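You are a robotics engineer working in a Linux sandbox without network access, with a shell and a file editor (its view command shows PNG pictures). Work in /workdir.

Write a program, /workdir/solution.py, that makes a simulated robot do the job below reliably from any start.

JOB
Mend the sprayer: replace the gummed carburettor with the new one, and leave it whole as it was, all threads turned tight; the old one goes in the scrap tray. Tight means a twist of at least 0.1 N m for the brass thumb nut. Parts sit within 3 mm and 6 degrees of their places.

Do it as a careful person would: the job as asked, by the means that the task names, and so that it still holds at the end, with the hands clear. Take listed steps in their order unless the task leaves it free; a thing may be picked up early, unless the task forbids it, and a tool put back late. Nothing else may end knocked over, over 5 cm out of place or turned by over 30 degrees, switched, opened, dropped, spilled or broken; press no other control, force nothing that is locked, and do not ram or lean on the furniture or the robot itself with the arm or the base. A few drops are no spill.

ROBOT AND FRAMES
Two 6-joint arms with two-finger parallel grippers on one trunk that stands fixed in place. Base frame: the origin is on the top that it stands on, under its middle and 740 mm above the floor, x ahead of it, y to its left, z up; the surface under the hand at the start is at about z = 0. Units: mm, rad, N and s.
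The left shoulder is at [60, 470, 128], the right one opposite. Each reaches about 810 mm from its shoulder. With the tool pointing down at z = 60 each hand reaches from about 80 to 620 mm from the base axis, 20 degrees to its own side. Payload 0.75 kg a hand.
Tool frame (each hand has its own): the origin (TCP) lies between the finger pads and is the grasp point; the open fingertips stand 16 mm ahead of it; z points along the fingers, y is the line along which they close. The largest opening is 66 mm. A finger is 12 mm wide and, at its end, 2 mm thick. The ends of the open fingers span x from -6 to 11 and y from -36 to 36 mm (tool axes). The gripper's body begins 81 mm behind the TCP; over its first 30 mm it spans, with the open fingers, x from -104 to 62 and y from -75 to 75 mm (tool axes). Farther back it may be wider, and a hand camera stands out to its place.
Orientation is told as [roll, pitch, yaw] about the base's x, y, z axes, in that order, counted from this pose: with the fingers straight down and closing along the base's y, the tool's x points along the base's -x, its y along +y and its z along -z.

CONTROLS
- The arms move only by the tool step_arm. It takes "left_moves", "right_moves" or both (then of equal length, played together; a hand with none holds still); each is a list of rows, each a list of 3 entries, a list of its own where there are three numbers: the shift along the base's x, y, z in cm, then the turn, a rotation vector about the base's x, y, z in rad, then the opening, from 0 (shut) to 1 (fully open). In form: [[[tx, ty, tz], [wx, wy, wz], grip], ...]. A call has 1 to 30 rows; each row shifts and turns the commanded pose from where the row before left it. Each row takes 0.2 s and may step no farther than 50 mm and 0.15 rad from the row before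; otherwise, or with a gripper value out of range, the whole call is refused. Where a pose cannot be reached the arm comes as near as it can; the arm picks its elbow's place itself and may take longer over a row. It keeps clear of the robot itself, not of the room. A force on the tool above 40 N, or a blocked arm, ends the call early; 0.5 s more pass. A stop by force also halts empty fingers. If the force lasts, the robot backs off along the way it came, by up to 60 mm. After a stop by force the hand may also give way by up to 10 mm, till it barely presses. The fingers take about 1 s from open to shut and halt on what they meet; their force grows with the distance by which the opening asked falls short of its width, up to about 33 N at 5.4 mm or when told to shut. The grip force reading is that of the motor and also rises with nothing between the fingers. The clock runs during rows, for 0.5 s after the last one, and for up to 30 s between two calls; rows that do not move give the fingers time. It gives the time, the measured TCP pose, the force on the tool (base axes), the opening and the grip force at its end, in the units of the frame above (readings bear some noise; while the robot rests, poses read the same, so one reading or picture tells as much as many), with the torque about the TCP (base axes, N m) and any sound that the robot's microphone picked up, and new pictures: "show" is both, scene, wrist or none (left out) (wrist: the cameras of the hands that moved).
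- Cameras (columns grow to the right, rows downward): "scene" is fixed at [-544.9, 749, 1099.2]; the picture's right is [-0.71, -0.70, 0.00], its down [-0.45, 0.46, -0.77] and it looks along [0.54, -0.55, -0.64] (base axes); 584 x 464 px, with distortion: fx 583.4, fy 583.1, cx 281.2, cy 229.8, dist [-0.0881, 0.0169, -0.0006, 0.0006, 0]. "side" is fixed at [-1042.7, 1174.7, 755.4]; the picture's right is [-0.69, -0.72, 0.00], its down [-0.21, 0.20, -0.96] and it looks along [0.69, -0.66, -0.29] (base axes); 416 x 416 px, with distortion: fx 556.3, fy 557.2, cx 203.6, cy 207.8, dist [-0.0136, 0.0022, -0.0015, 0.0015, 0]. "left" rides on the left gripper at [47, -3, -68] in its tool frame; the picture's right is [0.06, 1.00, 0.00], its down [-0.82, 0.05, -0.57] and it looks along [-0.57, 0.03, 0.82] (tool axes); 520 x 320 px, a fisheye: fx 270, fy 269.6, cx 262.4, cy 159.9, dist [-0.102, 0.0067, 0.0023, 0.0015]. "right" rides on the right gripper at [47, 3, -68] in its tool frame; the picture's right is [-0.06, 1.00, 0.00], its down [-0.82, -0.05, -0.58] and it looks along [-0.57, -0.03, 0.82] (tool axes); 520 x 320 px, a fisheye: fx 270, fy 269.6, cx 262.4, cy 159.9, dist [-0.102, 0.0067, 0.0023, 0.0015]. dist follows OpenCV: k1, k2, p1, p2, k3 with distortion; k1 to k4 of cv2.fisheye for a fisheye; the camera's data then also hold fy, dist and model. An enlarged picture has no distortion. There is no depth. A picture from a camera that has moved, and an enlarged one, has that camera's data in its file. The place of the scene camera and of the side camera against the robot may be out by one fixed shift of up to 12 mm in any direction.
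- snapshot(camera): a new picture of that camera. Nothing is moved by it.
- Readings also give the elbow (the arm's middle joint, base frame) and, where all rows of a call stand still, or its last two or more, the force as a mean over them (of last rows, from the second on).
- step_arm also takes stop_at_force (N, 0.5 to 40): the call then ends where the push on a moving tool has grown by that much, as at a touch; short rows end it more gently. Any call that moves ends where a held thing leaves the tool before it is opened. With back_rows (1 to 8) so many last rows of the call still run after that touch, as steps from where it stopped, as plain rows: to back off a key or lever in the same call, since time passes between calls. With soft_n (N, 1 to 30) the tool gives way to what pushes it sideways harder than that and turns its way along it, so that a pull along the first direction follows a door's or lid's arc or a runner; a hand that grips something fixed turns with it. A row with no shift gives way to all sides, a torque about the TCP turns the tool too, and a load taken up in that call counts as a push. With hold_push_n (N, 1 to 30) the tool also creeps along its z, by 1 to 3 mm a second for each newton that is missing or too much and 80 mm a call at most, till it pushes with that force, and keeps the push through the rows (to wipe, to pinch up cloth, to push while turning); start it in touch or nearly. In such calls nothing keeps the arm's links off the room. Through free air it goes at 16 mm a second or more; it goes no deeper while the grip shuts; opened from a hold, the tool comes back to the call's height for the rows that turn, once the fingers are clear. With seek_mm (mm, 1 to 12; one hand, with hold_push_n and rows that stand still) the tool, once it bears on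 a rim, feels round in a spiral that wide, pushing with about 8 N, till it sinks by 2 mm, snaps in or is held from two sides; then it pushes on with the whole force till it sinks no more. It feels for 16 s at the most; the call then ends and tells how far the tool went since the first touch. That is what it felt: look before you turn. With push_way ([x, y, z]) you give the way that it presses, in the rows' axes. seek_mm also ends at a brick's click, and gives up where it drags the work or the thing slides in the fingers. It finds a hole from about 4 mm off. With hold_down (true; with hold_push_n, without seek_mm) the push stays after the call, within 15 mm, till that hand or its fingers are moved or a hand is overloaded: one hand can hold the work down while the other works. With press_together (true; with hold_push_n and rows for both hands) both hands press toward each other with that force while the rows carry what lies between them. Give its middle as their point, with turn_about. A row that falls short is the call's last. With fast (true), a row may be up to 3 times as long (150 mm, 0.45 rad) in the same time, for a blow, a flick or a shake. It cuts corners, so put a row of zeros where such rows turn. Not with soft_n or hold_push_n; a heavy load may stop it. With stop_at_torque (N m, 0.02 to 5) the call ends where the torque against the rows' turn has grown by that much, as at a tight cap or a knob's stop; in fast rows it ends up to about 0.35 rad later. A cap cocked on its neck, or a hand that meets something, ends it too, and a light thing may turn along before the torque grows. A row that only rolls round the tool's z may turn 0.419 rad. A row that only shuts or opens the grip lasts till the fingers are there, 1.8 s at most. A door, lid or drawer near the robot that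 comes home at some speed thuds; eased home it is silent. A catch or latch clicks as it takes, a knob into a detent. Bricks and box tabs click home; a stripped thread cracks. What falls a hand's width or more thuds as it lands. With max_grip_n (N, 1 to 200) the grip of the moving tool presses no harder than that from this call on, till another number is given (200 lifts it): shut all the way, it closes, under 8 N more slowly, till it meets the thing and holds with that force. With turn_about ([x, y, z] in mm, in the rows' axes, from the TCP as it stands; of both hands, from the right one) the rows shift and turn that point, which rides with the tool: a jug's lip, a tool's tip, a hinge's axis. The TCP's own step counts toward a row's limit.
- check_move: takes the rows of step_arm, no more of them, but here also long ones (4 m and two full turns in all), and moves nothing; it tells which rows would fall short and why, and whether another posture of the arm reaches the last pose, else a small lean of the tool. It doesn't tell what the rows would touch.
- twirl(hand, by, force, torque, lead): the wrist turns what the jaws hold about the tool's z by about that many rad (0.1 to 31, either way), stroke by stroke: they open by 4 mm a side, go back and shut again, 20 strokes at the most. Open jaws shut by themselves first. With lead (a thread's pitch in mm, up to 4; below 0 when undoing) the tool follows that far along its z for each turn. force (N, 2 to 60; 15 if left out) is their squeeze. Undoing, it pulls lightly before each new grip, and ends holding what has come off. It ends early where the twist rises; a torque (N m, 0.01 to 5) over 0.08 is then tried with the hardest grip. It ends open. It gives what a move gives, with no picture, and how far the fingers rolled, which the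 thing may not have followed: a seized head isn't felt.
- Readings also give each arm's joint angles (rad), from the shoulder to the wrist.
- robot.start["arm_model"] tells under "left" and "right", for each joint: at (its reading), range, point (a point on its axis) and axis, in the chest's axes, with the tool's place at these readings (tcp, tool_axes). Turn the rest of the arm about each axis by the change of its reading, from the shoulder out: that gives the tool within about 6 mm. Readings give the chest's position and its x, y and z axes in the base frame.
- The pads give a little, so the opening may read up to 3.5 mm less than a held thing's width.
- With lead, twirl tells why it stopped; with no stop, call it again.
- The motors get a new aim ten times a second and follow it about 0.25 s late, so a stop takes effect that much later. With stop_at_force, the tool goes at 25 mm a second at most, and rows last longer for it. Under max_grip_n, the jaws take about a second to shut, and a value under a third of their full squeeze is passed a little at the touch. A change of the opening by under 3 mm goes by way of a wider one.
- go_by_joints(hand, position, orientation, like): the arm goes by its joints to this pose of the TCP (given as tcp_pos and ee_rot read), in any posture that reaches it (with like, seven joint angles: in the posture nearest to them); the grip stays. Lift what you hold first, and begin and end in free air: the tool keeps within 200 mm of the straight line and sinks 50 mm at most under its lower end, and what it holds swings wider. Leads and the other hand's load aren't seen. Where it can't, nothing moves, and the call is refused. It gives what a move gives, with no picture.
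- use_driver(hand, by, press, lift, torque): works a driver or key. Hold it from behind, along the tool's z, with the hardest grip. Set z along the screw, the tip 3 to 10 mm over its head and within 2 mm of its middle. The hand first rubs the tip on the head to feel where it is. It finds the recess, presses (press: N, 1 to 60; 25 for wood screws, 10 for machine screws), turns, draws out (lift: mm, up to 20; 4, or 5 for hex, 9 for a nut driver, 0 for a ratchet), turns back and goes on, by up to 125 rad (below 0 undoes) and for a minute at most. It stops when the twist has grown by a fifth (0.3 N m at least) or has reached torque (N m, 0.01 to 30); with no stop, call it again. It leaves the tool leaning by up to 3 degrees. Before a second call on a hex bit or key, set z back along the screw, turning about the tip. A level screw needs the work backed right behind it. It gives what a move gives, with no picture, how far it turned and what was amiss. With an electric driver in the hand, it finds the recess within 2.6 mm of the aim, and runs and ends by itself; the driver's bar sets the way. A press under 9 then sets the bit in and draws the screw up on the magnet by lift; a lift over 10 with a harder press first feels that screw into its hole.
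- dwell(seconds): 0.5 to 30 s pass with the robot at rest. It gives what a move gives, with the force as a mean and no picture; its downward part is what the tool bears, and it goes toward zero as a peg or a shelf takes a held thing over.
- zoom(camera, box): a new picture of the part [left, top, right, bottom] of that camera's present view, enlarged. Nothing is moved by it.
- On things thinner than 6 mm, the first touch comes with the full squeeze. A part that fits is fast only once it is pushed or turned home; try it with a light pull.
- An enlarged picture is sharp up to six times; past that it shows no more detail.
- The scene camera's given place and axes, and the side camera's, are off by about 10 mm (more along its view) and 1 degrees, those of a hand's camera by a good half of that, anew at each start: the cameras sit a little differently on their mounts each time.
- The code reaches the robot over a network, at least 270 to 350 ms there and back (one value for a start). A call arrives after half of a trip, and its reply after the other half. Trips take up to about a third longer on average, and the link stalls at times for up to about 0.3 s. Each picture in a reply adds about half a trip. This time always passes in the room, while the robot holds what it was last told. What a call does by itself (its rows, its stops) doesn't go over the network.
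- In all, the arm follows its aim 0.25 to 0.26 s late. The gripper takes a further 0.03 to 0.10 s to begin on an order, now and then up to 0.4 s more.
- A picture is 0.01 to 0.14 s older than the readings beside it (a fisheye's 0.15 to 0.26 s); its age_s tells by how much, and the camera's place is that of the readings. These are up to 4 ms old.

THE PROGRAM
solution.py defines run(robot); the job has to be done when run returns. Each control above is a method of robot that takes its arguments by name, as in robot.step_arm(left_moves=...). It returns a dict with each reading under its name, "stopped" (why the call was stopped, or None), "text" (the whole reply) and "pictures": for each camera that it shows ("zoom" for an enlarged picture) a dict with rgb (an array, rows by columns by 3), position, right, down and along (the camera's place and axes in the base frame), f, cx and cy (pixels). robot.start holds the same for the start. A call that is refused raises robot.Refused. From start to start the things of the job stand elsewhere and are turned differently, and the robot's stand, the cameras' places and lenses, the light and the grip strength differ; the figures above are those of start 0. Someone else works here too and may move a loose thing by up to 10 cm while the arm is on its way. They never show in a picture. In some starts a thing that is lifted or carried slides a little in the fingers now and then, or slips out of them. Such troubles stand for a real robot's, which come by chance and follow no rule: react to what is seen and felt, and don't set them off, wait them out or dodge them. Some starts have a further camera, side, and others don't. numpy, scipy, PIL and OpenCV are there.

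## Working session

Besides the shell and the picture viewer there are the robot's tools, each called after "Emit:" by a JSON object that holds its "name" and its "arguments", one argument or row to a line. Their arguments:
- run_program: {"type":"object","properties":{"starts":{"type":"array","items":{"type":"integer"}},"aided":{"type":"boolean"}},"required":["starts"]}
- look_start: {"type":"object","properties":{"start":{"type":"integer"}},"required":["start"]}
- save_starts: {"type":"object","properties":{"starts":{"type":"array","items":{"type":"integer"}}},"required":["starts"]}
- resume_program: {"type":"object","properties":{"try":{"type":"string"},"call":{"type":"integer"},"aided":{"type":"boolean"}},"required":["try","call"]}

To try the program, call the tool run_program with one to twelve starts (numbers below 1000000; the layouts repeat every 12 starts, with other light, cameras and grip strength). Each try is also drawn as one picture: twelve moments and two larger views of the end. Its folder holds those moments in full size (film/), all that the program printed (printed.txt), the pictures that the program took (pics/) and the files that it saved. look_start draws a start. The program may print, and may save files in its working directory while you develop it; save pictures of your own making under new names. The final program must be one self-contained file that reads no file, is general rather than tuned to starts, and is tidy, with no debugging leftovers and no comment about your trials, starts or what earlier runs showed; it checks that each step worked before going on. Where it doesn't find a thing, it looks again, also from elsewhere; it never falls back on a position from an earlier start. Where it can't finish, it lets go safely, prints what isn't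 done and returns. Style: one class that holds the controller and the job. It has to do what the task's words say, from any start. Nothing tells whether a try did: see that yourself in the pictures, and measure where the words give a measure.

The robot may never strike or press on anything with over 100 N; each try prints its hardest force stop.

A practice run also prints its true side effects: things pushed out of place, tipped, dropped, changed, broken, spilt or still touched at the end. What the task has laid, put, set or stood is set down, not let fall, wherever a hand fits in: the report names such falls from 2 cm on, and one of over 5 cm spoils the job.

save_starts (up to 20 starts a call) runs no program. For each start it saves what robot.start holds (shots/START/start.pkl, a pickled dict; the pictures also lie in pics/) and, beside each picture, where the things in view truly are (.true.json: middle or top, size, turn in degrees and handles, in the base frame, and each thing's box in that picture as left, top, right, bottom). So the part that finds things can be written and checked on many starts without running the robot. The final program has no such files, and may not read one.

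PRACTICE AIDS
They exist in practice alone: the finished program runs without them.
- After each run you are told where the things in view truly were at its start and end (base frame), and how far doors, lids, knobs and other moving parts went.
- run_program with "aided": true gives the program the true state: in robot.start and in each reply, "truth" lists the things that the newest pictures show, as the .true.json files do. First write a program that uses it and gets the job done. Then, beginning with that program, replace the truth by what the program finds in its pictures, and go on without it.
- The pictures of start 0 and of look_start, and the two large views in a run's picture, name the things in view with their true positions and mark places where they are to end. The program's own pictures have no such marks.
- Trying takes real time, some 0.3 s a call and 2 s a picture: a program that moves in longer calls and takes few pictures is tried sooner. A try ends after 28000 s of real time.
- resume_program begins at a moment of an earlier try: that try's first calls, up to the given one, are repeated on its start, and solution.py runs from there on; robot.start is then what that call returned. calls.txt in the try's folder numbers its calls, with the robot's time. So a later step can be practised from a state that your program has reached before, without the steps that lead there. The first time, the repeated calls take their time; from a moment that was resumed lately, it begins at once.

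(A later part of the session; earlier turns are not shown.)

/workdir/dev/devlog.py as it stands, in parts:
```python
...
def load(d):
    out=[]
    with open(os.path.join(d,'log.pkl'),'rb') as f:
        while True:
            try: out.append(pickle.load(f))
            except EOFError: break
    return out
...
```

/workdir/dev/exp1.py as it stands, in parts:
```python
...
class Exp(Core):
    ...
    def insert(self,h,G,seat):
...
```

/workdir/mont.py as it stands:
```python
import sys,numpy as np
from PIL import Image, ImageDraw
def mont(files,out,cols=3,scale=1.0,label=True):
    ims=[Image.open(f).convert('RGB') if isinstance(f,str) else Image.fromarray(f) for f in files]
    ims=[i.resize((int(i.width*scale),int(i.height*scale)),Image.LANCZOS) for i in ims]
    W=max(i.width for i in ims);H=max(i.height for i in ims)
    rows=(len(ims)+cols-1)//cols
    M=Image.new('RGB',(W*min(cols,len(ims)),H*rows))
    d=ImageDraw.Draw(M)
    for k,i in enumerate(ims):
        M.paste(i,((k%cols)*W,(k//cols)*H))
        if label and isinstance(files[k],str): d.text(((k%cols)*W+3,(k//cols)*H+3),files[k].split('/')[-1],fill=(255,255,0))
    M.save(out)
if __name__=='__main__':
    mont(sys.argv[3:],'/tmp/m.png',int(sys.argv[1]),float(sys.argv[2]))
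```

Emit:
{"name": "save_starts", "arguments": {
  "starts": [32,33,34,35,36,37,38,39,40,41,42,43,44,45,46,47]
}}

```text
shots/32: start.pkl, pics/000_scene.true.json, pics/000_right.true.json, pics/000_left.true.json, pics/000_side.true.json
shots/33: start.pkl, pics/000_scene.true.json, pics/000_right.true.json, pics/000_left.true.json, pics/000_side.true.json
shots/34: start.pkl, pics/000_scene.true.json, pics/000_right.true.json, pics/000_left.true.json, pics/000_side.true.json
shots/35: start.pkl, pics/000_scene.true.json, pics/000_right.true.json, pics/000_left.true.json, pics/000_side.true.json
shots/36: start.pkl, pics/000_scene.true.json, pics/000_right.true.json, pics/000_left.true.json, pics/000_side.true.json
shots/37: start.pkl, pics/000_scene.true.json, pics/000_right.true.json, pics/000_left.true.json, pics/000_side.true.json
shots/38: start.pkl, pics/000_scene.true.json, pics/000_right.true.json, pics/000_left.true.json, pics/000_side.true.json
shots/39: start.pkl, pics/000_scene.true.json, pics/000_right.true.json, pics/000_left.true.json, pics/000_side.true.json
shots/40: start.pkl, pics/000_scene.true.json, pics/000_right.true.json, pics/000_left.true.json, pics/000_side.true.json
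shots/41: start.pkl, pics/000_scene.true.json, pics/000_right.true.json, pics/000_left.true.json, pics/000_side.true.json
shots/42: start.pkl, pics/000_scene.true.json, pics/000_right.true.json, pics/000_left.true.json, pics/000_side.true.json
shots/43: start.pkl, pics/000_scene.true.json, pics/000_right.true.json, pics/000_left.true.json, pics/000_side.true.json
shots/44: start.pkl, pics/000_scene.true.json, pics/000_right.true.json, pics/000_left.true.json, pics/000_side.true.json
shots/45: start.pkl, pics/000_scene.true.json, pics/000_right.true.json, pics/000_left.true.json, pics/000_side.true.json
shots/46: start.pkl, pics/000_scene.true.json, pics/000_right.true.json, pics/000_left.true.json, pics/000_side.true.json
shots/47: start.pkl, pics/000_scene.true.json, pics/000_right.true.json, pics/000_left.true.json, pics/000_side.true.json
```

```bash
cd /workdir
cat > /tmp/a.py <<'E'
import sys,json;sys.path.insert(0,'/workdir/dev')
from replay import *
from mont import mont
ims=[]
for s in range(12,48):
    st=pickle.load(open(f'shots/{s}/start.pkl','rb'))
    ims.append(cv2.resize(st['pictures']['scene']['rgb'],(584,464)))
    print(s,len(st['pictures']),st['pictures']['scene']['rgb'].shape[:2],end='; ')
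mont(ims,'/tmp/m.png',6,.52)
E
python3 /tmp/a.py
```

```text
12 4 (464, 584); 13 4 (464, 584); 14 4 (464, 584); 15 4 (464, 584); 16 4 (464, 584); 17 4 (464, 584); 18 4 (464, 584); 19 4 (464, 584); 20 4 (464, 584); 21 4 (464, 584); 22 4 (464, 584); 23 4 (464, 584); 24 4 (464, 584); 25 4 (464, 584); 26 4 (464, 584); 27 4 (464, 584); 28 4 (464, 584); 29 4 (464, 584); 30 4 (464, 584); 31 4 (464, 584); 32 4 (464, 584); 33 4 (464, 584); 34 4 (464, 584); 35 4 (464, 584); 36 4 (464, 584); 37 4 (464, 584); 38 4 (464, 584); 39 4 (464, 584); 40 4 (464, 584); 41 4 (464, 584); 42 4 (464, 584); 43 4 (464, 584); 44 4 (464, 584); 45 4 (464, 584); 46 4 (464, 584); 47 4 (464, 584); 
```

View /tmp/m.png

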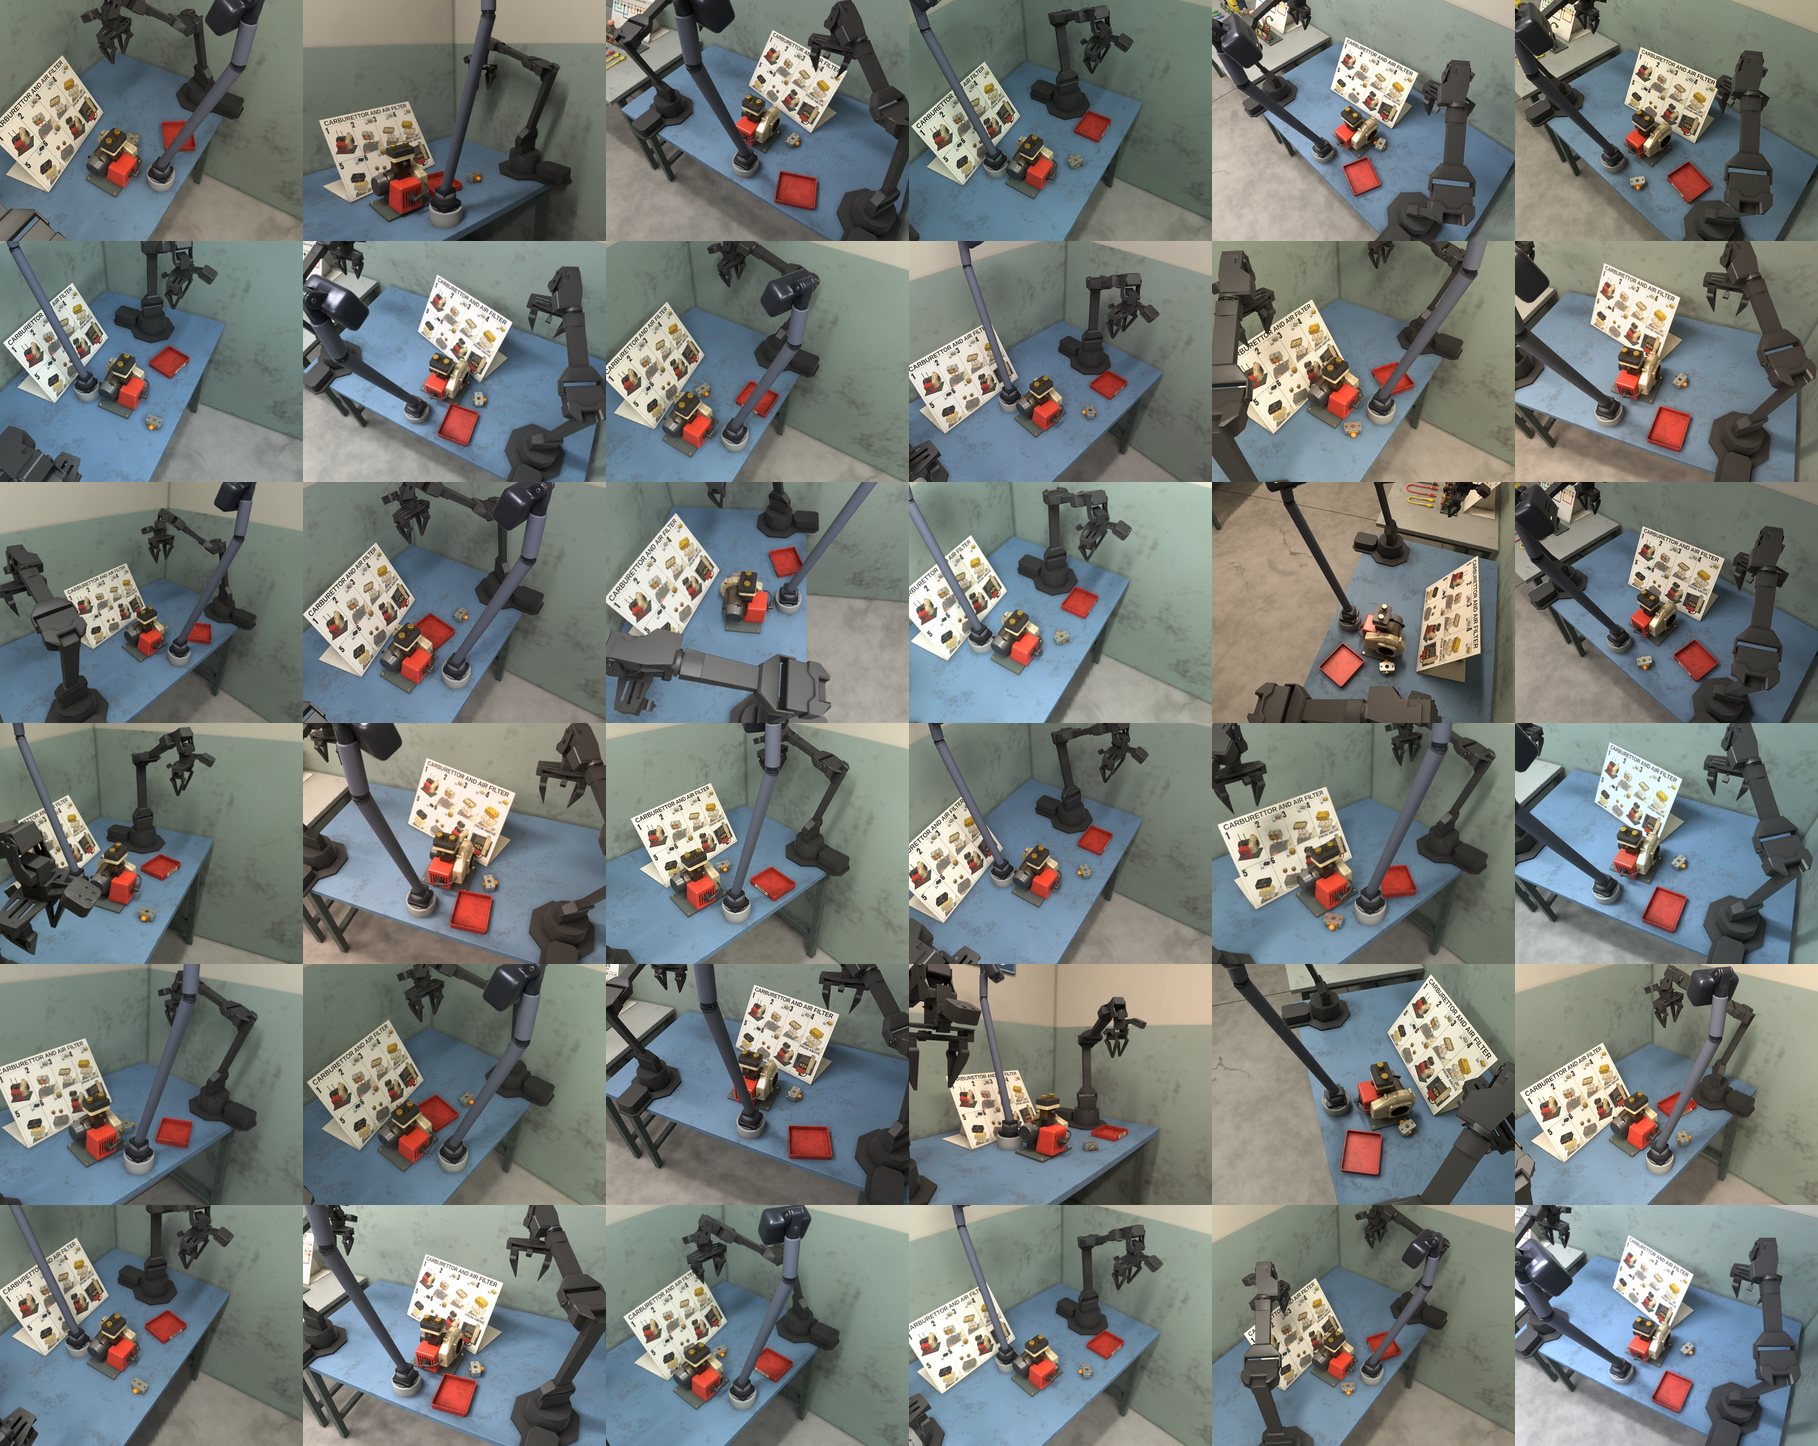

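```bash
cd /workdir && ls && cat dev/core.py
```

```text
dev
mont.py
pics
runs
shots
show.sh
solution.py
start0
from types import SimpleNamespace

import cv2
import numpy as np
from scipy.spatial.transform import Rotation

# ---------------------------------------------------------------- poses

def pose(p=(0, 0, 0), R=None):
    T = np.eye(4)
    T[:3, 3] = p
    if R is not None:
        T[:3, :3] = R
    return T


def rx(a):
    c, s = np.cos(a), np.sin(a)
    return np.array([[1, 0, 0], [0, c, -s], [0, s, c]])


def ry(a):
    c, s = np.cos(a), np.sin(a)
    return np.array([[c, 0, s], [0, 1, 0], [-s, 0, c]])


def rz(a):
    c, s = np.cos(a), np.sin(a)
    return np.array([[c, -s, 0], [s, c, 0], [0, 0, 1]])


def level(x, y, z, yaw=0.0):
    return pose((x, y, z), rz(yaw))


def yaw_of(T):
    return np.arctan2(T[1, 0], T[0, 0])


def inv(T):
    return pose(-T[:3, :3].T @ T[:3, 3], T[:3, :3].T)


def carry(T, P):
    return np.asarray(P, float) @ T[:3, :3].T + T[:3, 3]


def rotvec(R):
    return Rotation.from_matrix(R).as_rotvec()


def twist(x):
    return pose(x[:3], cv2.Rodrigues(np.array(x[3:], float))[0])


def untwist(T):
    return np.r_[T[:3, 3], rotvec(T[:3, :3])]


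def raised(T, dz):
    return pose((0, 0, dz)) @ T


def unit(v):
    return v / (np.linalg.norm(v, axis=-1, keepdims=True) + 1e-12)


# ---------------------------------------------------------------- arm

DOWN = np.diag([-1.0, 1.0, -1.0])
SIDE = {"left": -1, "right": 1}
UPPER, CRANK, FORE, HAND = np.hypot(300, 60), np.arctan2(60, 300), 300.0, 199.8
JAWS = 66.0


def shoulder(hand):
    return np.array([60.0, -470.0 * SIDE[hand], 128.0])


def forward(hand, q):
    g = SIDE[hand]
    waist = rz(g * q[0])
    elbow = shoulder(hand) + waist @ ry(q[1] + CRANK)[:, 2] * UPPER
    R = waist @ ry(q[1] + q[2])
    wrist = elbow + R[:, 2] * FORE
    R = R @ rz(g * q[3]) @ ry(q[4]) @ rz(g * q[5])
    return pose(wrist + R[:, 2] * HAND, R)


def joints(hand, T):
    g = SIDE[hand]
    d = T[:3, 3] - T[:3, 2] * HAND - shoulder(hand)
    span = min(np.linalg.norm(d), UPPER + FORE - 1e-3)
    waist = np.arctan2(d[1], d[0])
    upper = np.arctan2(np.hypot(d[0], d[1]), d[2])
    upper -= np.arccos((UPPER**2 + span**2 - FORE**2) / (2 * UPPER * span))
    bend = np.pi - np.arccos((UPPER**2 + FORE**2 - span**2) / (2 * UPPER * FORE))
    M = (rz(waist) @ ry(upper + bend)).T @ T[:3, :3]
    return np.array([g * waist, upper - CRANK, bend + CRANK, g * np.arctan2(M[1, 2], M[0, 2]),
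                     np.arccos(np.clip(M[2, 2], -1, 1)), g * np.arctan2(M[2, 1], -M[2, 0])])


def joint_error(q, k):
    """How far the joints truly stand from their readings: offsets k[:6], sag k[6:9]."""
    tool = np.sin(q[1] + q[2] + q[4])
    fore = np.sin(q[1] + q[2]) + 0.25 * tool
    upper = fore + 1.5 * np.sin(q[1] + CRANK)
    return k[:6] + np.array([0, k[6] * upper, k[7] * fore, 0, k[8] * tool, 0])


# ---------------------------------------------------------------- cameras

def make_view(picture):
    axes = np.array([picture["right"], picture["down"], picture["along"]]).T
    rgb = np.ascontiguousarray(picture["rgb"])
    soft = cv2.GaussianBlur(np.sqrt(rgb.astype(np.float32) + 8) * 16, (0, 0), 0.8)
    return SimpleNamespace(
        rgb=rgb, gx=cv2.Sobel(soft, cv2.CV_32F, 1, 0) / 8, gy=cv2.Sobel(soft, cv2.CV_32F, 0, 1) / 8,
        f=np.array([picture["f"], picture.get("fy", picture["f"])]),
        c=np.array([picture["cx"], picture["cy"]]), dist=picture.get("dist"),
        fisheye=picture.get("model") == "fisheye", blind=np.zeros(rgb.shape[:2], bool),
        pose=pose(picture["position"], Rotation.from_matrix(axes).as_matrix()))


def project(view, P):
    k = view.dist
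    if view.fisheye:
        r = np.hypot(P[..., 0], P[..., 1]) + 1e-9
        t = np.arctan2(r, P[..., 2])
        u = t * t
        xy = P[..., :2] * (t * (1 + u * (k[0] + u * (k[1] + u * (k[2] + u * k[3])))) / r)[..., None]
    else:
        xy = P[..., :2] / np.maximum(P[..., 2:], 1e-3)
        if k is not None:
            u = np.minimum((xy * xy).sum(-1, keepdims=True), 1.5)
            xy = xy * (1 + u * (k[0] + u * k[1]))
    return xy * view.f + view.c


def sight_line(view, uv):
    want = (np.asarray(uv, float) - view.c) / view.f
    xy = want.copy()
    for _ in range(12):
        if view.fisheye:
            t = np.linalg.norm(xy, axis=-1, keepdims=True) + 1e-9
            ray = np.concatenate([xy * np.sin(t) / t, np.cos(t)], -1)
        else:
            ray = unit(np.concatenate([xy, np.ones_like(xy[..., :1])], -1))
        xy += want - (project(view, ray) - view.c) / view.f
    return ray


def sample(image, uv, how=cv2.INTER_LINEAR):
    m = uv.reshape(-1, uv.shape[-2], 2).astype(np.float32)
    out = np.concatenate([cv2.remap(image, m[i:i + 30000], None, how) for i in range(0, len(m), 30000)])
    return out.reshape(uv.shape[:-1] + image.shape[2:])


# ---------------------------------------------------------------- shapes and their outlines

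def rounded(a, b, r, at=(0, 0)):
    t = (np.linspace(0, np.pi / 2, 6) + np.arange(4)[:, None] * np.pi / 2)
    corners = np.array([[1, 1], [-1, 1], [-1, -1], [1, -1]]) * [a / 2 - r, b / 2 - r]
    return (corners[:, None] + r * np.stack([np.cos(t), np.sin(t)], -1)).reshape(-1, 2) + at


def circle(r, at=(0, 0)):
    t = np.arange(24) * np.pi / 12
    return r * np.c_[np.cos(t), np.sin(t)] + at


def trace(polygon, z, step):
    """Points (first three columns) and directions (last three) along a level polygon."""
    e = np.roll(polygon, -1, 0) - polygon
    ends = np.r_[0, np.cumsum(np.linalg.norm(e, axis=1))]
    n = max(int(ends[-1] / step), 14)
    t = (np.arange(n) + 0.5) * ends[-1] / n
    i = np.searchsorted(ends, t) - 1
    return np.c_[polygon[i] + unit(e[i]) * (t - ends[i])[:, None], np.full(n, z), unit(e[i]), np.zeros(n)]


def prism(polygon, z0, z1, edges="top bottom side", marks=(), step=2.0):
    """An upright convex solid; edges names the ones that show, marks are openings in its top."""
    e = unit(np.roll(polygon, -1, 0) - polygon)
    n = np.c_[e[:, 1], -e[:, 0]]
    lines = [np.zeros((0, 6))] + [trace(m, z1, step) for m in marks]
    lines += [trace(polygon, z, step) for z, name in ((z1, "top"), (z0, "bottom")) if name in edges]
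    return SimpleNamespace(
        polygon=polygon, lines=np.concatenate(lines),
        heights=np.arange(z0 + step / 2, z1, step) if "side" in edges else [],
        normals=np.r_[np.c_[n, np.zeros(len(n))], [[0, 0, 1], [0, 0, -1]]],
        offsets=np.r_[(n * polygon).sum(1), z1, -z0])


def wire(lines):
    return SimpleNamespace(polygon=None, lines=lines, heights=[])


def hidden(solid, eye, P, grow=-0.05):
    """Which of the points P the solid hides from the eye."""
    if solid.polygon is None:
        return np.zeros(len(P), bool)
    rate = (P - eye) @ solid.normals.T
    t = (solid.offsets + grow - solid.normals @ eye) / np.where(rate == 0, 1e-9, rate)
    enter, leave = np.where(rate < 0, t, 0).max(1), np.where(rate >= 0, t, 9).min(1)
    return (enter < leave) & (enter < 1 - 0.3 / np.linalg.norm(P - eye, axis=1))


def outline(view, T, shape):
    """The points and directions of the edges of shape that show when it stands at T in the camera's frame."""
    eye = inv(T)[:3, 3]
    lines = [s.lines for s in shape]
    for s in shape:
        if len(s.heights):
            facing = s.normals[:-2] @ eye > s.offsets[:-2]
            for corner in s.polygon[facing != np.roll(facing, 1)]:
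                lines.append(np.array([[*corner, z, 0, 0, 1] for z in s.heights]))
    lines = np.concatenate(lines)
    uv = project(view, carry(T, lines[:, :3]))
    keep = ((uv > 3) & (uv < np.array(view.blind.shape[::-1]) - 4)).all(1)
    lines, uv = lines[keep], uv[keep].astype(int)
    lines = lines[~view.blind[uv[:, 1], uv[:, 0]]]
    for s in shape:
        lines = lines[~hidden(s, eye, lines[:, :3])]
    return lines[:, :3], lines[:, 3:]


def edge_pixels(view, T, P, D):
    uv = project(view, carry(T, P))
    t = unit(project(view, carry(T, P + 0.2 * D)) - uv)
    return uv, np.stack([t[..., 1], -t[..., 0]], -1)


def edge_strength(view, uv, n, how=cv2.INTER_CUBIC):
    gx, gy = sample(view.gx, uv, how), sample(view.gy, uv, how)
    across = np.linalg.norm(gx * n[..., :1] + gy * n[..., 1:], axis=-1)
    along = np.linalg.norm(gx * n[..., 1:] - gy * n[..., :1], axis=-1)
    return np.maximum(across - 0.5 * along, 0)


def slide(view, T, shape, reach, turns=(0,), scales=(1,)):
    """Poses near T, best first, at which the outline lies on edges after a shift of up to reach pixels."""
    P, D = outline(view, T, shape)
    if len(P) < 12:
        return [T]
    pick = np.linspace(0, len(P) - 1, min(len(P), 90)).astype(int)
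    P, D = P[pick], D[pick]
    s = np.arange(-reach, reach + 1, 2.0)
    shifts = np.stack(np.meshgrid(s, s), -1).reshape(-1, 2)
    found = []
    for turn in turns:
        for scale in scales:
            middle = carry(T, P.mean(0))
            T1 = pose(middle * (scale - 1)) @ T @ level(0, 0, 0, turn)
            uv, n = edge_pixels(view, T1, P, D)
            score = np.tanh(edge_strength(view, uv + shifts[:, None], n, cv2.INTER_LINEAR) / 6).mean(1)
            middle = carry(T1, P.mean(0))
            there = sight_line(view, project(view, middle) + shifts[score.argmax()]) * np.linalg.norm(middle)
            found.append((score.max(), pose(there - middle) @ T1))
    return [T1 for _, T1 in sorted(found, key=lambda f: -f[0])]


def fit(view, T, shape, prior, spread, ranges=(6, 4, 3, 2, 2)):
    """Draws the outline of shape onto the picture's edges; spread is the covariance of the prior pose."""
    stiffness = np.linalg.inv(spread)
    for reach in ranges:
        P, D = outline(view, T, shape)
        if len(P) < 12:
            return SimpleNamespace(T=T, score=0.0, information=np.zeros((6, 6)), doubt=0.0)
        uv, n = edge_pixels(view, T, P, D)
        s = np.arange(-reach - 1.5, reach + 1.51, 0.5)
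        profile = edge_strength(view, uv[:, None] + s[:, None] * n[:, None], n[:, None])
        a, b, c = profile[:, :-2], profile[:, 1:-1], profile[:, 2:]
        place = s[1:-1] + np.clip(0.25 * (a - c) / np.minimum(a - 2 * b + c, -1e-6), -0.5, 0.5)
        merit = np.where((b >= a) & (b > c), np.tanh(np.maximum(b - 1, 0) / 6), 0)
        rows = np.arange(len(P))
        for step in range(5):
            moved = [((project(view, carry(T @ twist(e), P)) - uv) * n).sum(1)
                     for e in np.r_[np.zeros((1, 6)), np.eye(6) * 1e-4]]
            J = (np.array(moved[1:]) - moved[0]).T / 1e-4
            gap = moved[0][:, None] - place
            weight = merit / (1 + (gap / max(reach * 0.5 * 0.85**step, 0.7))**2)**1.5
            best = weight.argmax(1)
            gap, weight = gap[rows, best], weight[rows, best] * 0.25
            information = J.T @ (J * weight[:, None])
            off = untwist(inv(prior) @ T)
            T = T @ twist(-np.linalg.solve(information + stiffness, J.T @ (weight * gap) + stiffness @ off))
    good = (merit[rows, best] > 0.15) & (abs(gap) < 1)
    return SimpleNamespace(T=T, score=good.mean(), information=information, doubt=off @ stiffness @ off,
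                           P=P, good=good)


def sigmas(*s):
    return np.diag(np.square(s))


# Straight edges of one finger that the hand's camera sees, from the middle of its gripping face.
FINGER_EDGES = np.array([[[7.6, 0.0, 16.0], [-0.4, 0.0, 16.0]], [[-1.4, 0.04, 14.01], [-25.06, 6.45, -52.76]],
                         [[9.13, 2.25, 14.64], [18.61, 23.8, -33.7]], [[10.8, 5.96, -43.42], [19.44, 7.16, -52.66]],
                         [[16.21, 7.47, -55.8], [2.0, 7.06, -55.91]]])
FINGER_RIM = np.array([[-25.4, 6.5, -53], [-1.4, 0, 14], [-1.4, 0, 16], [9.1, 0, 16], [9.1, 2.3, 16],
                       [18.6, 24, -33.7], [34, 30, -45], [34, 45, -60], [4, 45, -60]])


def finger_shape(opening):
    t = np.linspace(0.03, 0.97, 20)[:, None, None]
    P = (FINGER_EDGES[:, 0] * (1 - t) + FINGER_EDGES[:, 1] * t).reshape(-1, 3) + [0, opening / 2, 0]
    lines = np.c_[P, np.tile(unit(FINGER_EDGES[:, 1] - FINGER_EDGES[:, 0]), (20, 1))]
    return [wire(np.r_[lines, lines * [1, -1, 1, 1, -1, 1]])]


def blank(view, polygons, grow=3):
    mask = np.zeros(view.blind.shape, np.uint8)
    for P in polygons:
        cv2.fillPoly(mask, [np.clip(project(view, P), -3000, 3000).round().astype(np.int32)], 1)
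    view.blind = view.blind | (cv2.dilate(mask, np.ones((2 * grow + 1,) * 2, np.uint8)) > 0)


# ---------------------------------------------------------------- the parts; each frame lies in the part's underside

STUD = 22.0
CARB_Z, HOUSING_Z, COVER_Z, NUT_Z, STUD_TIP = 142.0, 172.0, 184.0, 204.0, 213.0


def holes(r):
    return [circle(r, (x, 0)) for x in (-STUD, STUD)]


def nut_shape(x=0.0, z=0.0):
    return [prism(circle(9.6, (x, 0)), z + 3, z + 14.6, "top side", step=1.5)]


def filter_shape(z=0.0):
    slots = [rounded(3, 30, 1.45, (x, 0)) for x in (-8.1, -2.7, 2.7, 8.1)] + holes(3.35)
    return [prism(rounded(76, 56, 7.5), z + 12, z + 32, marks=slots),
            prism(rounded(76, 56, 7.5), z, z + 12, "bottom side")]


def carb_shape(z=0.0):
    return [prism(rounded(57, 31.9, 5.8), z, z + 30, marks=holes(3.35) + [circle(7.5)], step=1.5),
            prism(rounded(31, 4, 0.1, (0, -18)), z + 2, z + 28, ""),
            prism(circle(8.5, (0, -25)), z + 7, z + 23, "")]


def shifted(shape, dz):
    out = []
    for s in shape:
        s = SimpleNamespace(**vars(s))
        s.lines = s.lines + [0, 0, dz, 0, 0, 0]
        if s.polygon is not None:
            s.heights = np.add(s.heights, dz)
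            s.offsets = s.offsets + s.normals[:, 2] * dz
        out.append(s)
    return out


class Core:
    ARM_SPREAD = np.r_[[0.025, 0.02, 0.02, 0.04, 0.03, 0.04], [0.008, 0.012, 0.008], [0.4, 0.3, 0.7], [0.005] * 3]

    def __init__(self, robot):
        self.robot = robot
        self.now = robot.start
        self.grip = {hand: 1.0 for hand in SIDE}
        self.mount = {}
        self.told = {hand: DOWN for hand in SIDE}
        self.belief = np.zeros(33)
        self.spread = sigmas(*self.ARM_SPREAD, *self.ARM_SPREAD, 30, 30, 0.2)

    # ------------------------------------------------------------ where the hands are
    def reading(self, hand):
        e = self.now[hand + "_ee_rot"]
        return pose(self.now[hand + "_tcp_pos"], rz(e[2]) @ ry(e[1]) @ rx(e[0]) @ DOWN)

    def opening(self, hand):
        return self.now[hand + "_opening"]

    def errors(self, hand, belief=None):
        belief = self.belief if belief is None else belief
        return belief[:15] if hand == "left" else belief[15:30]

    def tool(self, hand, belief=None):
        q = joints(hand, self.reading(hand))
        return forward(hand, q + joint_error(q, self.errors(hand, belief)))

    def eye(self, hand, belief=None):
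        return twist(self.errors(hand, belief)[9:]) @ self.mount[hand]

    def engine(self, z=0.0, belief=None):
        x, y, yaw = (self.belief if belief is None else belief)[30:]
        return level(x, y, z, yaw)

    def as_read(self, hand, T):
        true = q = joints(hand, T)
        for _ in range(3):
            q = true - joint_error(q, self.errors(hand))
        return forward(hand, q)

    # ------------------------------------------------------------ seeing
    def find_mount(self, hand, picture):
        view = make_view(picture)
        given = inv(self.reading(hand)) @ view.pose
        shape = finger_shape(self.opening(hand))
        P, D = shape[0].lines[::2, :3], shape[0].lines[::2, 3:]
        _, n = edge_pixels(view, inv(given), P, D)
        s = np.arange(-15, 15.1, 1.5)
        shifts = np.stack(np.meshgrid(s, s, s), -1).reshape(-1, 3)
        grey = cv2.GaussianBlur(np.log(view.rgb.astype(np.float32).mean(2) + 10), (0, 0), 1.5)
        uv = project(view, carry(inv(given), P - shifts[:, None]))
        score = np.tanh(abs(sample(grey, uv + 2.5 * n) - sample(grey, uv - 2.5 * n)) * 1.5).mean(1)
        fits = []
        for _ in range(4):
            shift = shifts[score.argmax()]
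            score[np.linalg.norm(shifts - shift, axis=1) < 3] = 0
            T = inv(pose(shift) @ given)
            fits.append(fit(view, T, shape, T, sigmas(5, 5, 5, 0.02, 0.02, 0.02)))
        best = max(fits, key=lambda f: f.score)
        self.mount[hand] = inv(best.T)
        return best.score

    def look(self, hand):
        view = make_view(self.robot.snapshot(camera=hand)["pictures"][hand])
        rim = np.concatenate([np.linspace(a, b, 12) for a, b in zip(FINGER_RIM, np.roll(FINGER_RIM, -1, 0))])
        rim = rim + [0, self.opening(hand) / 2, 0]
        blank(view, [carry(inv(self.eye(hand)), rim * [1, g, 1]) for g in (1, -1)])
        view.pose = self.tool(hand) @ self.eye(hand)
        return view

    def locate(self, hand, view, shape, where, loose=(0, 0, 0), least=0.65, tag=''):
        """Finds shape near where(belief), learns the arm's errors from it and returns its pose as seen from here."""
        def expected(belief):
            return inv(self.tool(hand, belief) @ self.eye(hand, belief)) @ where(belief)

        T0 = expected(self.belief)
        J = np.array([untwist(inv(T0) @ expected(self.belief + e)) for e in np.eye(33) * 1e-5]).T / 1e-5
        noise = sigmas(0.4 + loose[0], 0.4 + loose[1], 0.6, 0.006, 0.006, 0.004 + loose[2])
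        spread = J @ self.spread @ J.T + noise
        depth = np.linalg.norm(T0[:3, 3])
        reach = min(2.5 * np.sqrt(spread[0, 0] + spread[1, 1]) * view.f[0] / depth, 70)
        starts = [T0]
        if reach > 5:
            turn, near = np.sqrt(spread[5, 5]), np.sqrt(spread[2, 2]) / depth
            turns = np.linspace(-2, 2, 2 * min(int(turn / 0.04), 4) + 1) * turn if turn > 0.04 else [0]
            scales = 1 + np.array([-1, 0, 1]) * near if near > 0.03 else [1]
            starts += slide(view, T0, shape, int(reach), turns, scales)[:3]
        best = max((fit(view, T, shape, T0, spread) for T in starts), key=lambda f: f.score - 0.004 * f.doubt)
        self.trace_fit(tag, view, shape, best, T0)
        if best.score < least:
            return None
        weight = np.linalg.inv(spread + np.linalg.inv(best.information + np.eye(6) * 1e-6))
        step = self.spread @ J.T @ np.linalg.solve(spread, untwist(inv(T0) @ best.T))
        self.belief = self.belief + step
        self.spread = self.spread - self.spread @ J.T @ weight @ J @ self.spread
        view.pose = self.tool(hand) @ self.eye(hand)
        return view.pose @ best.T

    def trace_fit(self, tag, view, shape, best, T0):
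        pass

    # ------------------------------------------------------------ moving
    def play(self, hand, steps, **options):
        rows = [[(np.asarray(d, float) / 10).tolist(), np.asarray(w, float).tolist(), self.grip[hand]] for d, w in steps]
        self.now = self.robot.step_arm(**{hand + "_moves": rows}, **options)
        for _, w in steps:
            self.told[hand] = Rotation.from_rotvec(w).as_matrix() @ self.told[hand]
        return self.now["stopped"]

    @staticmethod
    def steps(d, w=(0, 0, 0), pace=25.0):
        d, w = np.asarray(d, float), np.asarray(w, float)
        n = int(max(np.ceil(np.linalg.norm(d) / pace), np.ceil(np.linalg.norm(w) / 0.13), 1))
        return [(d / n, w / n)] * n

    def gap(self, hand, T):
        goal, here = self.as_read(hand, T), self.reading(hand)
        return goal[:3, 3] - here[:3, 3], rotvec(goal[:3, :3] @ here[:3, :3].T)

    def go(self, hand, T, pace=25.0, **options):
        return self.play(hand, self.steps(*self.gap(hand, T), pace), **options)

    def jaws(self, hand, width, **options):
        self.grip[hand] = float(np.clip(width / JAWS, 0, 1))
        return self.play(hand, self.steps((0, 0, 0)), **options)

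    def aim(self, hand, T, within=0.5, turn=0.008, tries=8, lift=10.0):
        """Brings the tool over T from above, so that the joints' friction is the same as in the way down that follows."""
        for k in range(tries):
            d, w = self.gap(hand, T)
            self.trace_aim(k, d, w)
            if k and np.linalg.norm(d[:2]) < within and abs(d[2]) < 3 and np.linalg.norm(w) < turn:
                return True
            up = np.array([0, 0, lift])
            gain = 1.0 if k < 2 else 0.8
            self.play(hand, self.steps(gain * d + up, gain * w, 12) + self.steps(-up, pace=2.5))
        return False

    def trace_aim(self, k, d, w):
        pass
```

```bash
cd /workdir && cat dev/exp1.py && cat dev/dbg.py dev/devlog.py dev/replay.py && cat solution.py && cat show.sh
```

```text
import core
from core import *
def stud_shape(z0):
    return [prism(circle(2.5,(x,0)),z0,STUD_TIP-1.2,"top side",step=1.2) for x in(-STUD,STUD)]
def flange_shape():
    return [prism(rounded(60,36,7),CARB_Z-8,CARB_Z,"top",marks=[circle(7.5)],step=1.5)]
def grasp(T,height,yaw,x=3.0):
    return level(*T[:2,3],T[2,3]+height,yaw)@pose(R=DOWN)@pose((-x,0,0))
def flat(T,z): return level(*T[:2,3],z,yaw_of(T))
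class Exp(Core):
    def play(self,hand,steps,**o):
        for i in range(0,len(steps),30):
            s=Core.play(self,hand,steps[i:i+30],**o)
            if s or 'out of reach' in self.now['text']:
                self.told[hand]=self.reading(hand)[:3,:3];self.say(hand,'STOP');return s or 'reach'
    def roll(self,h,a,**kw):
        n=int(abs(a)/.41)+1
        return self.play(h,[((0,0,0),self.told[h][:,2]*a/n)]*n,**kw)
    def q5(self,h,T=None): return joints(h,self.reading(h) if T is None else T)[5]
    def roll_to(self,h,q,**kw): return self.roll(h,SIDE[h]*(q-self.q5(h)),**kw)
    def travel(self,h,T,top=285):
        here=self.tool(h)
        if here[2,3]<top-8:self.go(h,raised(here,top-here[2,3]))
        over=raised(T,top-T[2,3])
        g=self.as_read(h,over);r=self.reading(h)
        turn=joints(h,g)[5]-joints(h,r)[5]
        if abs(turn)>1.0:self.roll_to(h,joints(h,g)[5])
        self.go(h,over)
        self.go(h,T)
    def press(self,h,depth):
        """slow descent by depth, then on till it bears"""
        z=self.tool(h)[2,3]
        self.play(h,self.steps((0,0,-depth),pace=2.5));self.say(h,' press')
        for k in range(4):
            z=self.tool(h)[2,3];f=self.now[h+'_force'][2]
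            self.play(h,self.steps((0,0,-3),pace=1.5));self.say(h,' press')
            if z-self.tool(h)[2,3]<1 and self.now[h+'_force'][2]>f+3:break
        self.play(h,self.steps((0,0,4),pace=2));self.say(h,' relieved')
    def in_hand(self,h,shape,guess,tag):
        view=self.look(h);T0=inv(self.eye(h))@guess
        best=fit(view,T0,shape,T0,sigmas(2,2,2,.03,.03,.03))
        self.trace_fit(tag,view,shape,best,T0)
        return self.eye(h)@best.T
    def undo(self,h):
        self.grip[h]=28/JAWS
        for k in range(9):
            self.roll_to(h,2.8*SIDE[h])
            self.jaws(h,0)
            self.roll(h,-5.6)
            if k>=5:
                z=self.tool(h)[2,3]
                self.play(h,self.steps((0,0,10),pace=4));self.say(h,'pull')
                if self.tool(h)[2,3]>z+2.5:return True
                self.play(h,self.steps((0,0,-9),pace=4))
            self.jaws(h,28)
    def touch(self,h,drop,force=7):
        if drop>12:self.play(h,self.steps((0,0,8-drop),pace=4));self.say(h,' near')
        s=self.play(h,self.steps((0,0,-22),pace=1.2),stop_at_force=force);self.say(h,' touch')

    def insert(self,h,G,seat):
        T=self.engine(STUD_TIP+4)@inv(G)
        self.travel(h,raised(T,12));self.verbose=True
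        self.aim(h,T,within=.5);self.verbose=False;self.say(h,'aimed');self.look(h)
        for k in range(5):
            self.play(h,self.steps((0,0,-3),pace=1.5));self.say(h,' in');print('     part',untwist(inv(self.engine())@self.tool(h)@G))
        self.look(h)
        z=(self.tool(h)@G)[2,3]
        if z>STUD_TIP-5:return False
        self.play(h,self.steps((0,0,seat+10-z),pace=3));self.say(h,' down');print('     part',untwist(inv(self.engine())@self.tool(h)@G))
        self.play(h,self.steps((0,0,-22),pace=1.2),stop_at_force=10);self.say(h,' seat');print('     part',untwist(inv(self.engine())@self.tool(h)@G))
        self.look(h)
        return True
import pickle,os,sys,numpy as np,cv2
from devlog import Logged
np.set_printoptions(precision=2,suppress=True,linewidth=200)
def make(mod,base):
    class Dbg(base):
        nfit=0;verbose=True
        def trace_fit(s,tag,view,shape,best,T0):
            x=mod.untwist(mod.inv(T0)@best.T)
            print('  fit',s.nfit,tag,'%.2f'%best.score,'doubt %.1f'%best.doubt,x[:3],np.degrees(x[3:]))
            im=cv2.resize(view.rgb,None,fx=2,fy=2,interpolation=cv2.INTER_CUBIC)
            if hasattr(best,'P'):
                for p,k in zip((mod.project(view,mod.carry(best.T,best.P))+.5)*2-.5,best.good):cv2.circle(im,(int(round(p[0])),int(round(p[1]))),1,(0,255,0) if k else (255,0,255),-1)
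            os.makedirs('fits',exist_ok=True);cv2.imwrite('fits/%03d_%s.jpg'%(s.nfit,tag.replace(' ','_')),im[...,::-1]);s.nfit+=1
        def trace_aim(s,k,d,w):
            if s.verbose:print('  aim',k,d,np.degrees(w))
        def say(s,h,tag=''):
            r=s.now;T=s.tool(h)
            print(tag,'t=%.0f'%r['t'],'tool',T[:3,3],np.degrees(mod.Rotation.from_matrix(T[:3,:3]@mod.DOWN).as_euler('xyz')),'F',r[h+'_force'],'M',r[h+'_ft_torque'],'open',r[h+'_opening'],r[h+'_grip_force'],r['stopped'],'|',[l for l in r['text'].split('\n') if not l.startswith(('left_','right_','chest','t:'))])
        def save(s,name):
            st={k:v for k,v in vars(s).items() if k!='robot'}
            pickle.dump(st,open(f'ck_{name}.pkl','wb'));print('CHECKPOINT',name,'calls',s.robot.calls,'t',s.now['t'])
        def load(s,path):
            vars(s).update(pickle.load(open(path,'rb')))
            if 't' in s.robot.start:s.now=s.robot.start
    return Dbg
import pickle,os
class Logged:
    def __init__(s,robot):
        s._r=robot; s.start=robot.start; s.Refused=robot.Refused
        s._f=open('log.pkl','wb'); s.calls=0; s._put('start',{},robot.start)
    def _put(s,name,kw,r):
        pickle.dump((name,kw,r),s._f); s._f.flush()
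    def note(s,name,**kw): s._put('note:'+name,kw,None)
    def __getattr__(s,name):
        def f(**kw):
            s.calls+=1;r=getattr(s._r,name)(**kw); s._put(name,kw,r); return r
        return f
def load(d):
    out=[]
    with open(os.path.join(d,'log.pkl'),'rb') as f:
        while True:
            try: out.append(pickle.load(f))
            except EOFError: break
    return out
def last(k=1):
    import glob
    return sorted(glob.glob('/workdir/runs/*'),key=lambda x:int(x.split('/')[-1].split('_')[0]))[-k]
import sys,pickle
sys.path.insert(0,'/workdir/dev');sys.path.insert(0,'/workdir')
import core,devlog
from core import *
np.set_printoptions(precision=2,suppress=True,linewidth=200)
class Fake:
    def __init__(s,start):s.start=start
    def snapshot(s,camera):return s.r
def views(run,ck,cls=Core):
    L=devlog.load(run);f=Fake(L[0][2]);m=cls(f);vars(m).update(pickle.load(open(ck,'rb')));out=[]
    m.now=L[0][2]
    for n,kw,r in L:
        if r is not None and 'left_tcp_pos' in r:m.now=r
        if n=='snapshot' and kw['camera'] in SIDE:
            f.r=r;v=m.look(kw['camera']);v.tool=m.tool(kw['camera']);v.truth=r.get('truth');out.append(v)
    return m,out
def rect(view,F,box,res=0.2,grid=10):
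    """picture on the xy plane of frame F; x to the right, y up"""
    xs=np.arange(box[0],box[1],res);ys=np.arange(box[3],box[2],-res)
    P=np.stack(np.meshgrid(xs,ys),-1);P=np.concatenate([P,0*P[...,:1]],-1)
    im=sample(view.rgb,project(view,carry(inv(view.pose)@F,P)),cv2.INTER_CUBIC).copy()
    if grid:
        for x in np.arange(np.ceil(box[0]/grid)*grid,box[1],grid):
            c=int((x-box[0])/res);im[::4,c]=(0,255,255);cv2.putText(im,'%d'%x,(c+1,10),0,.33,(0,255,0))
        for y in np.arange(np.ceil(box[2]/grid)*grid,box[3],grid):
            c=min(int((box[3]-y)/res),len(im)-1);im[c,::4]=(0,255,255);cv2.putText(im,'%d'%y,(1,c-2),0,.33,(0,255,0))
    return im
import sys,time,pickle
sys.path.insert(0,'/workdir/dev')
import core,dbg
from exp1 import *
def run(robot):
    m=dbg.make(core,Exp)(dbg.Logged(robot));m.verbose=False
    v=make_view(robot.start['pictures']['side']);p=np.array([330,-200,330.])
    d=p-v.pose[:3,3];a=np.arctan2(d[1],d[0])
    for yaw in (a+np.pi/2,a):
        m.go('right',level(*p,yaw)@pose(R=DOWN))
        u=project(v,carry(inv(v.pose),p+[0,0,110]))
        m.robot.zoom(camera='side',box=[int(u[0]-50),int(u[1]-50),int(u[0]+50),int(u[1]+50)])
#!/bin/bash
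d=$(ls -d /workdir/runs/* | sort | tail -${2:-1} | head -1); echo $d
sed -E -e "s/(right|left) joints allow a turn about the tool's z of/Z/g" -e 's/None \| \["Z: [^"]*"\]//' $d/printed.txt | cut -c1-${1:-200}
```

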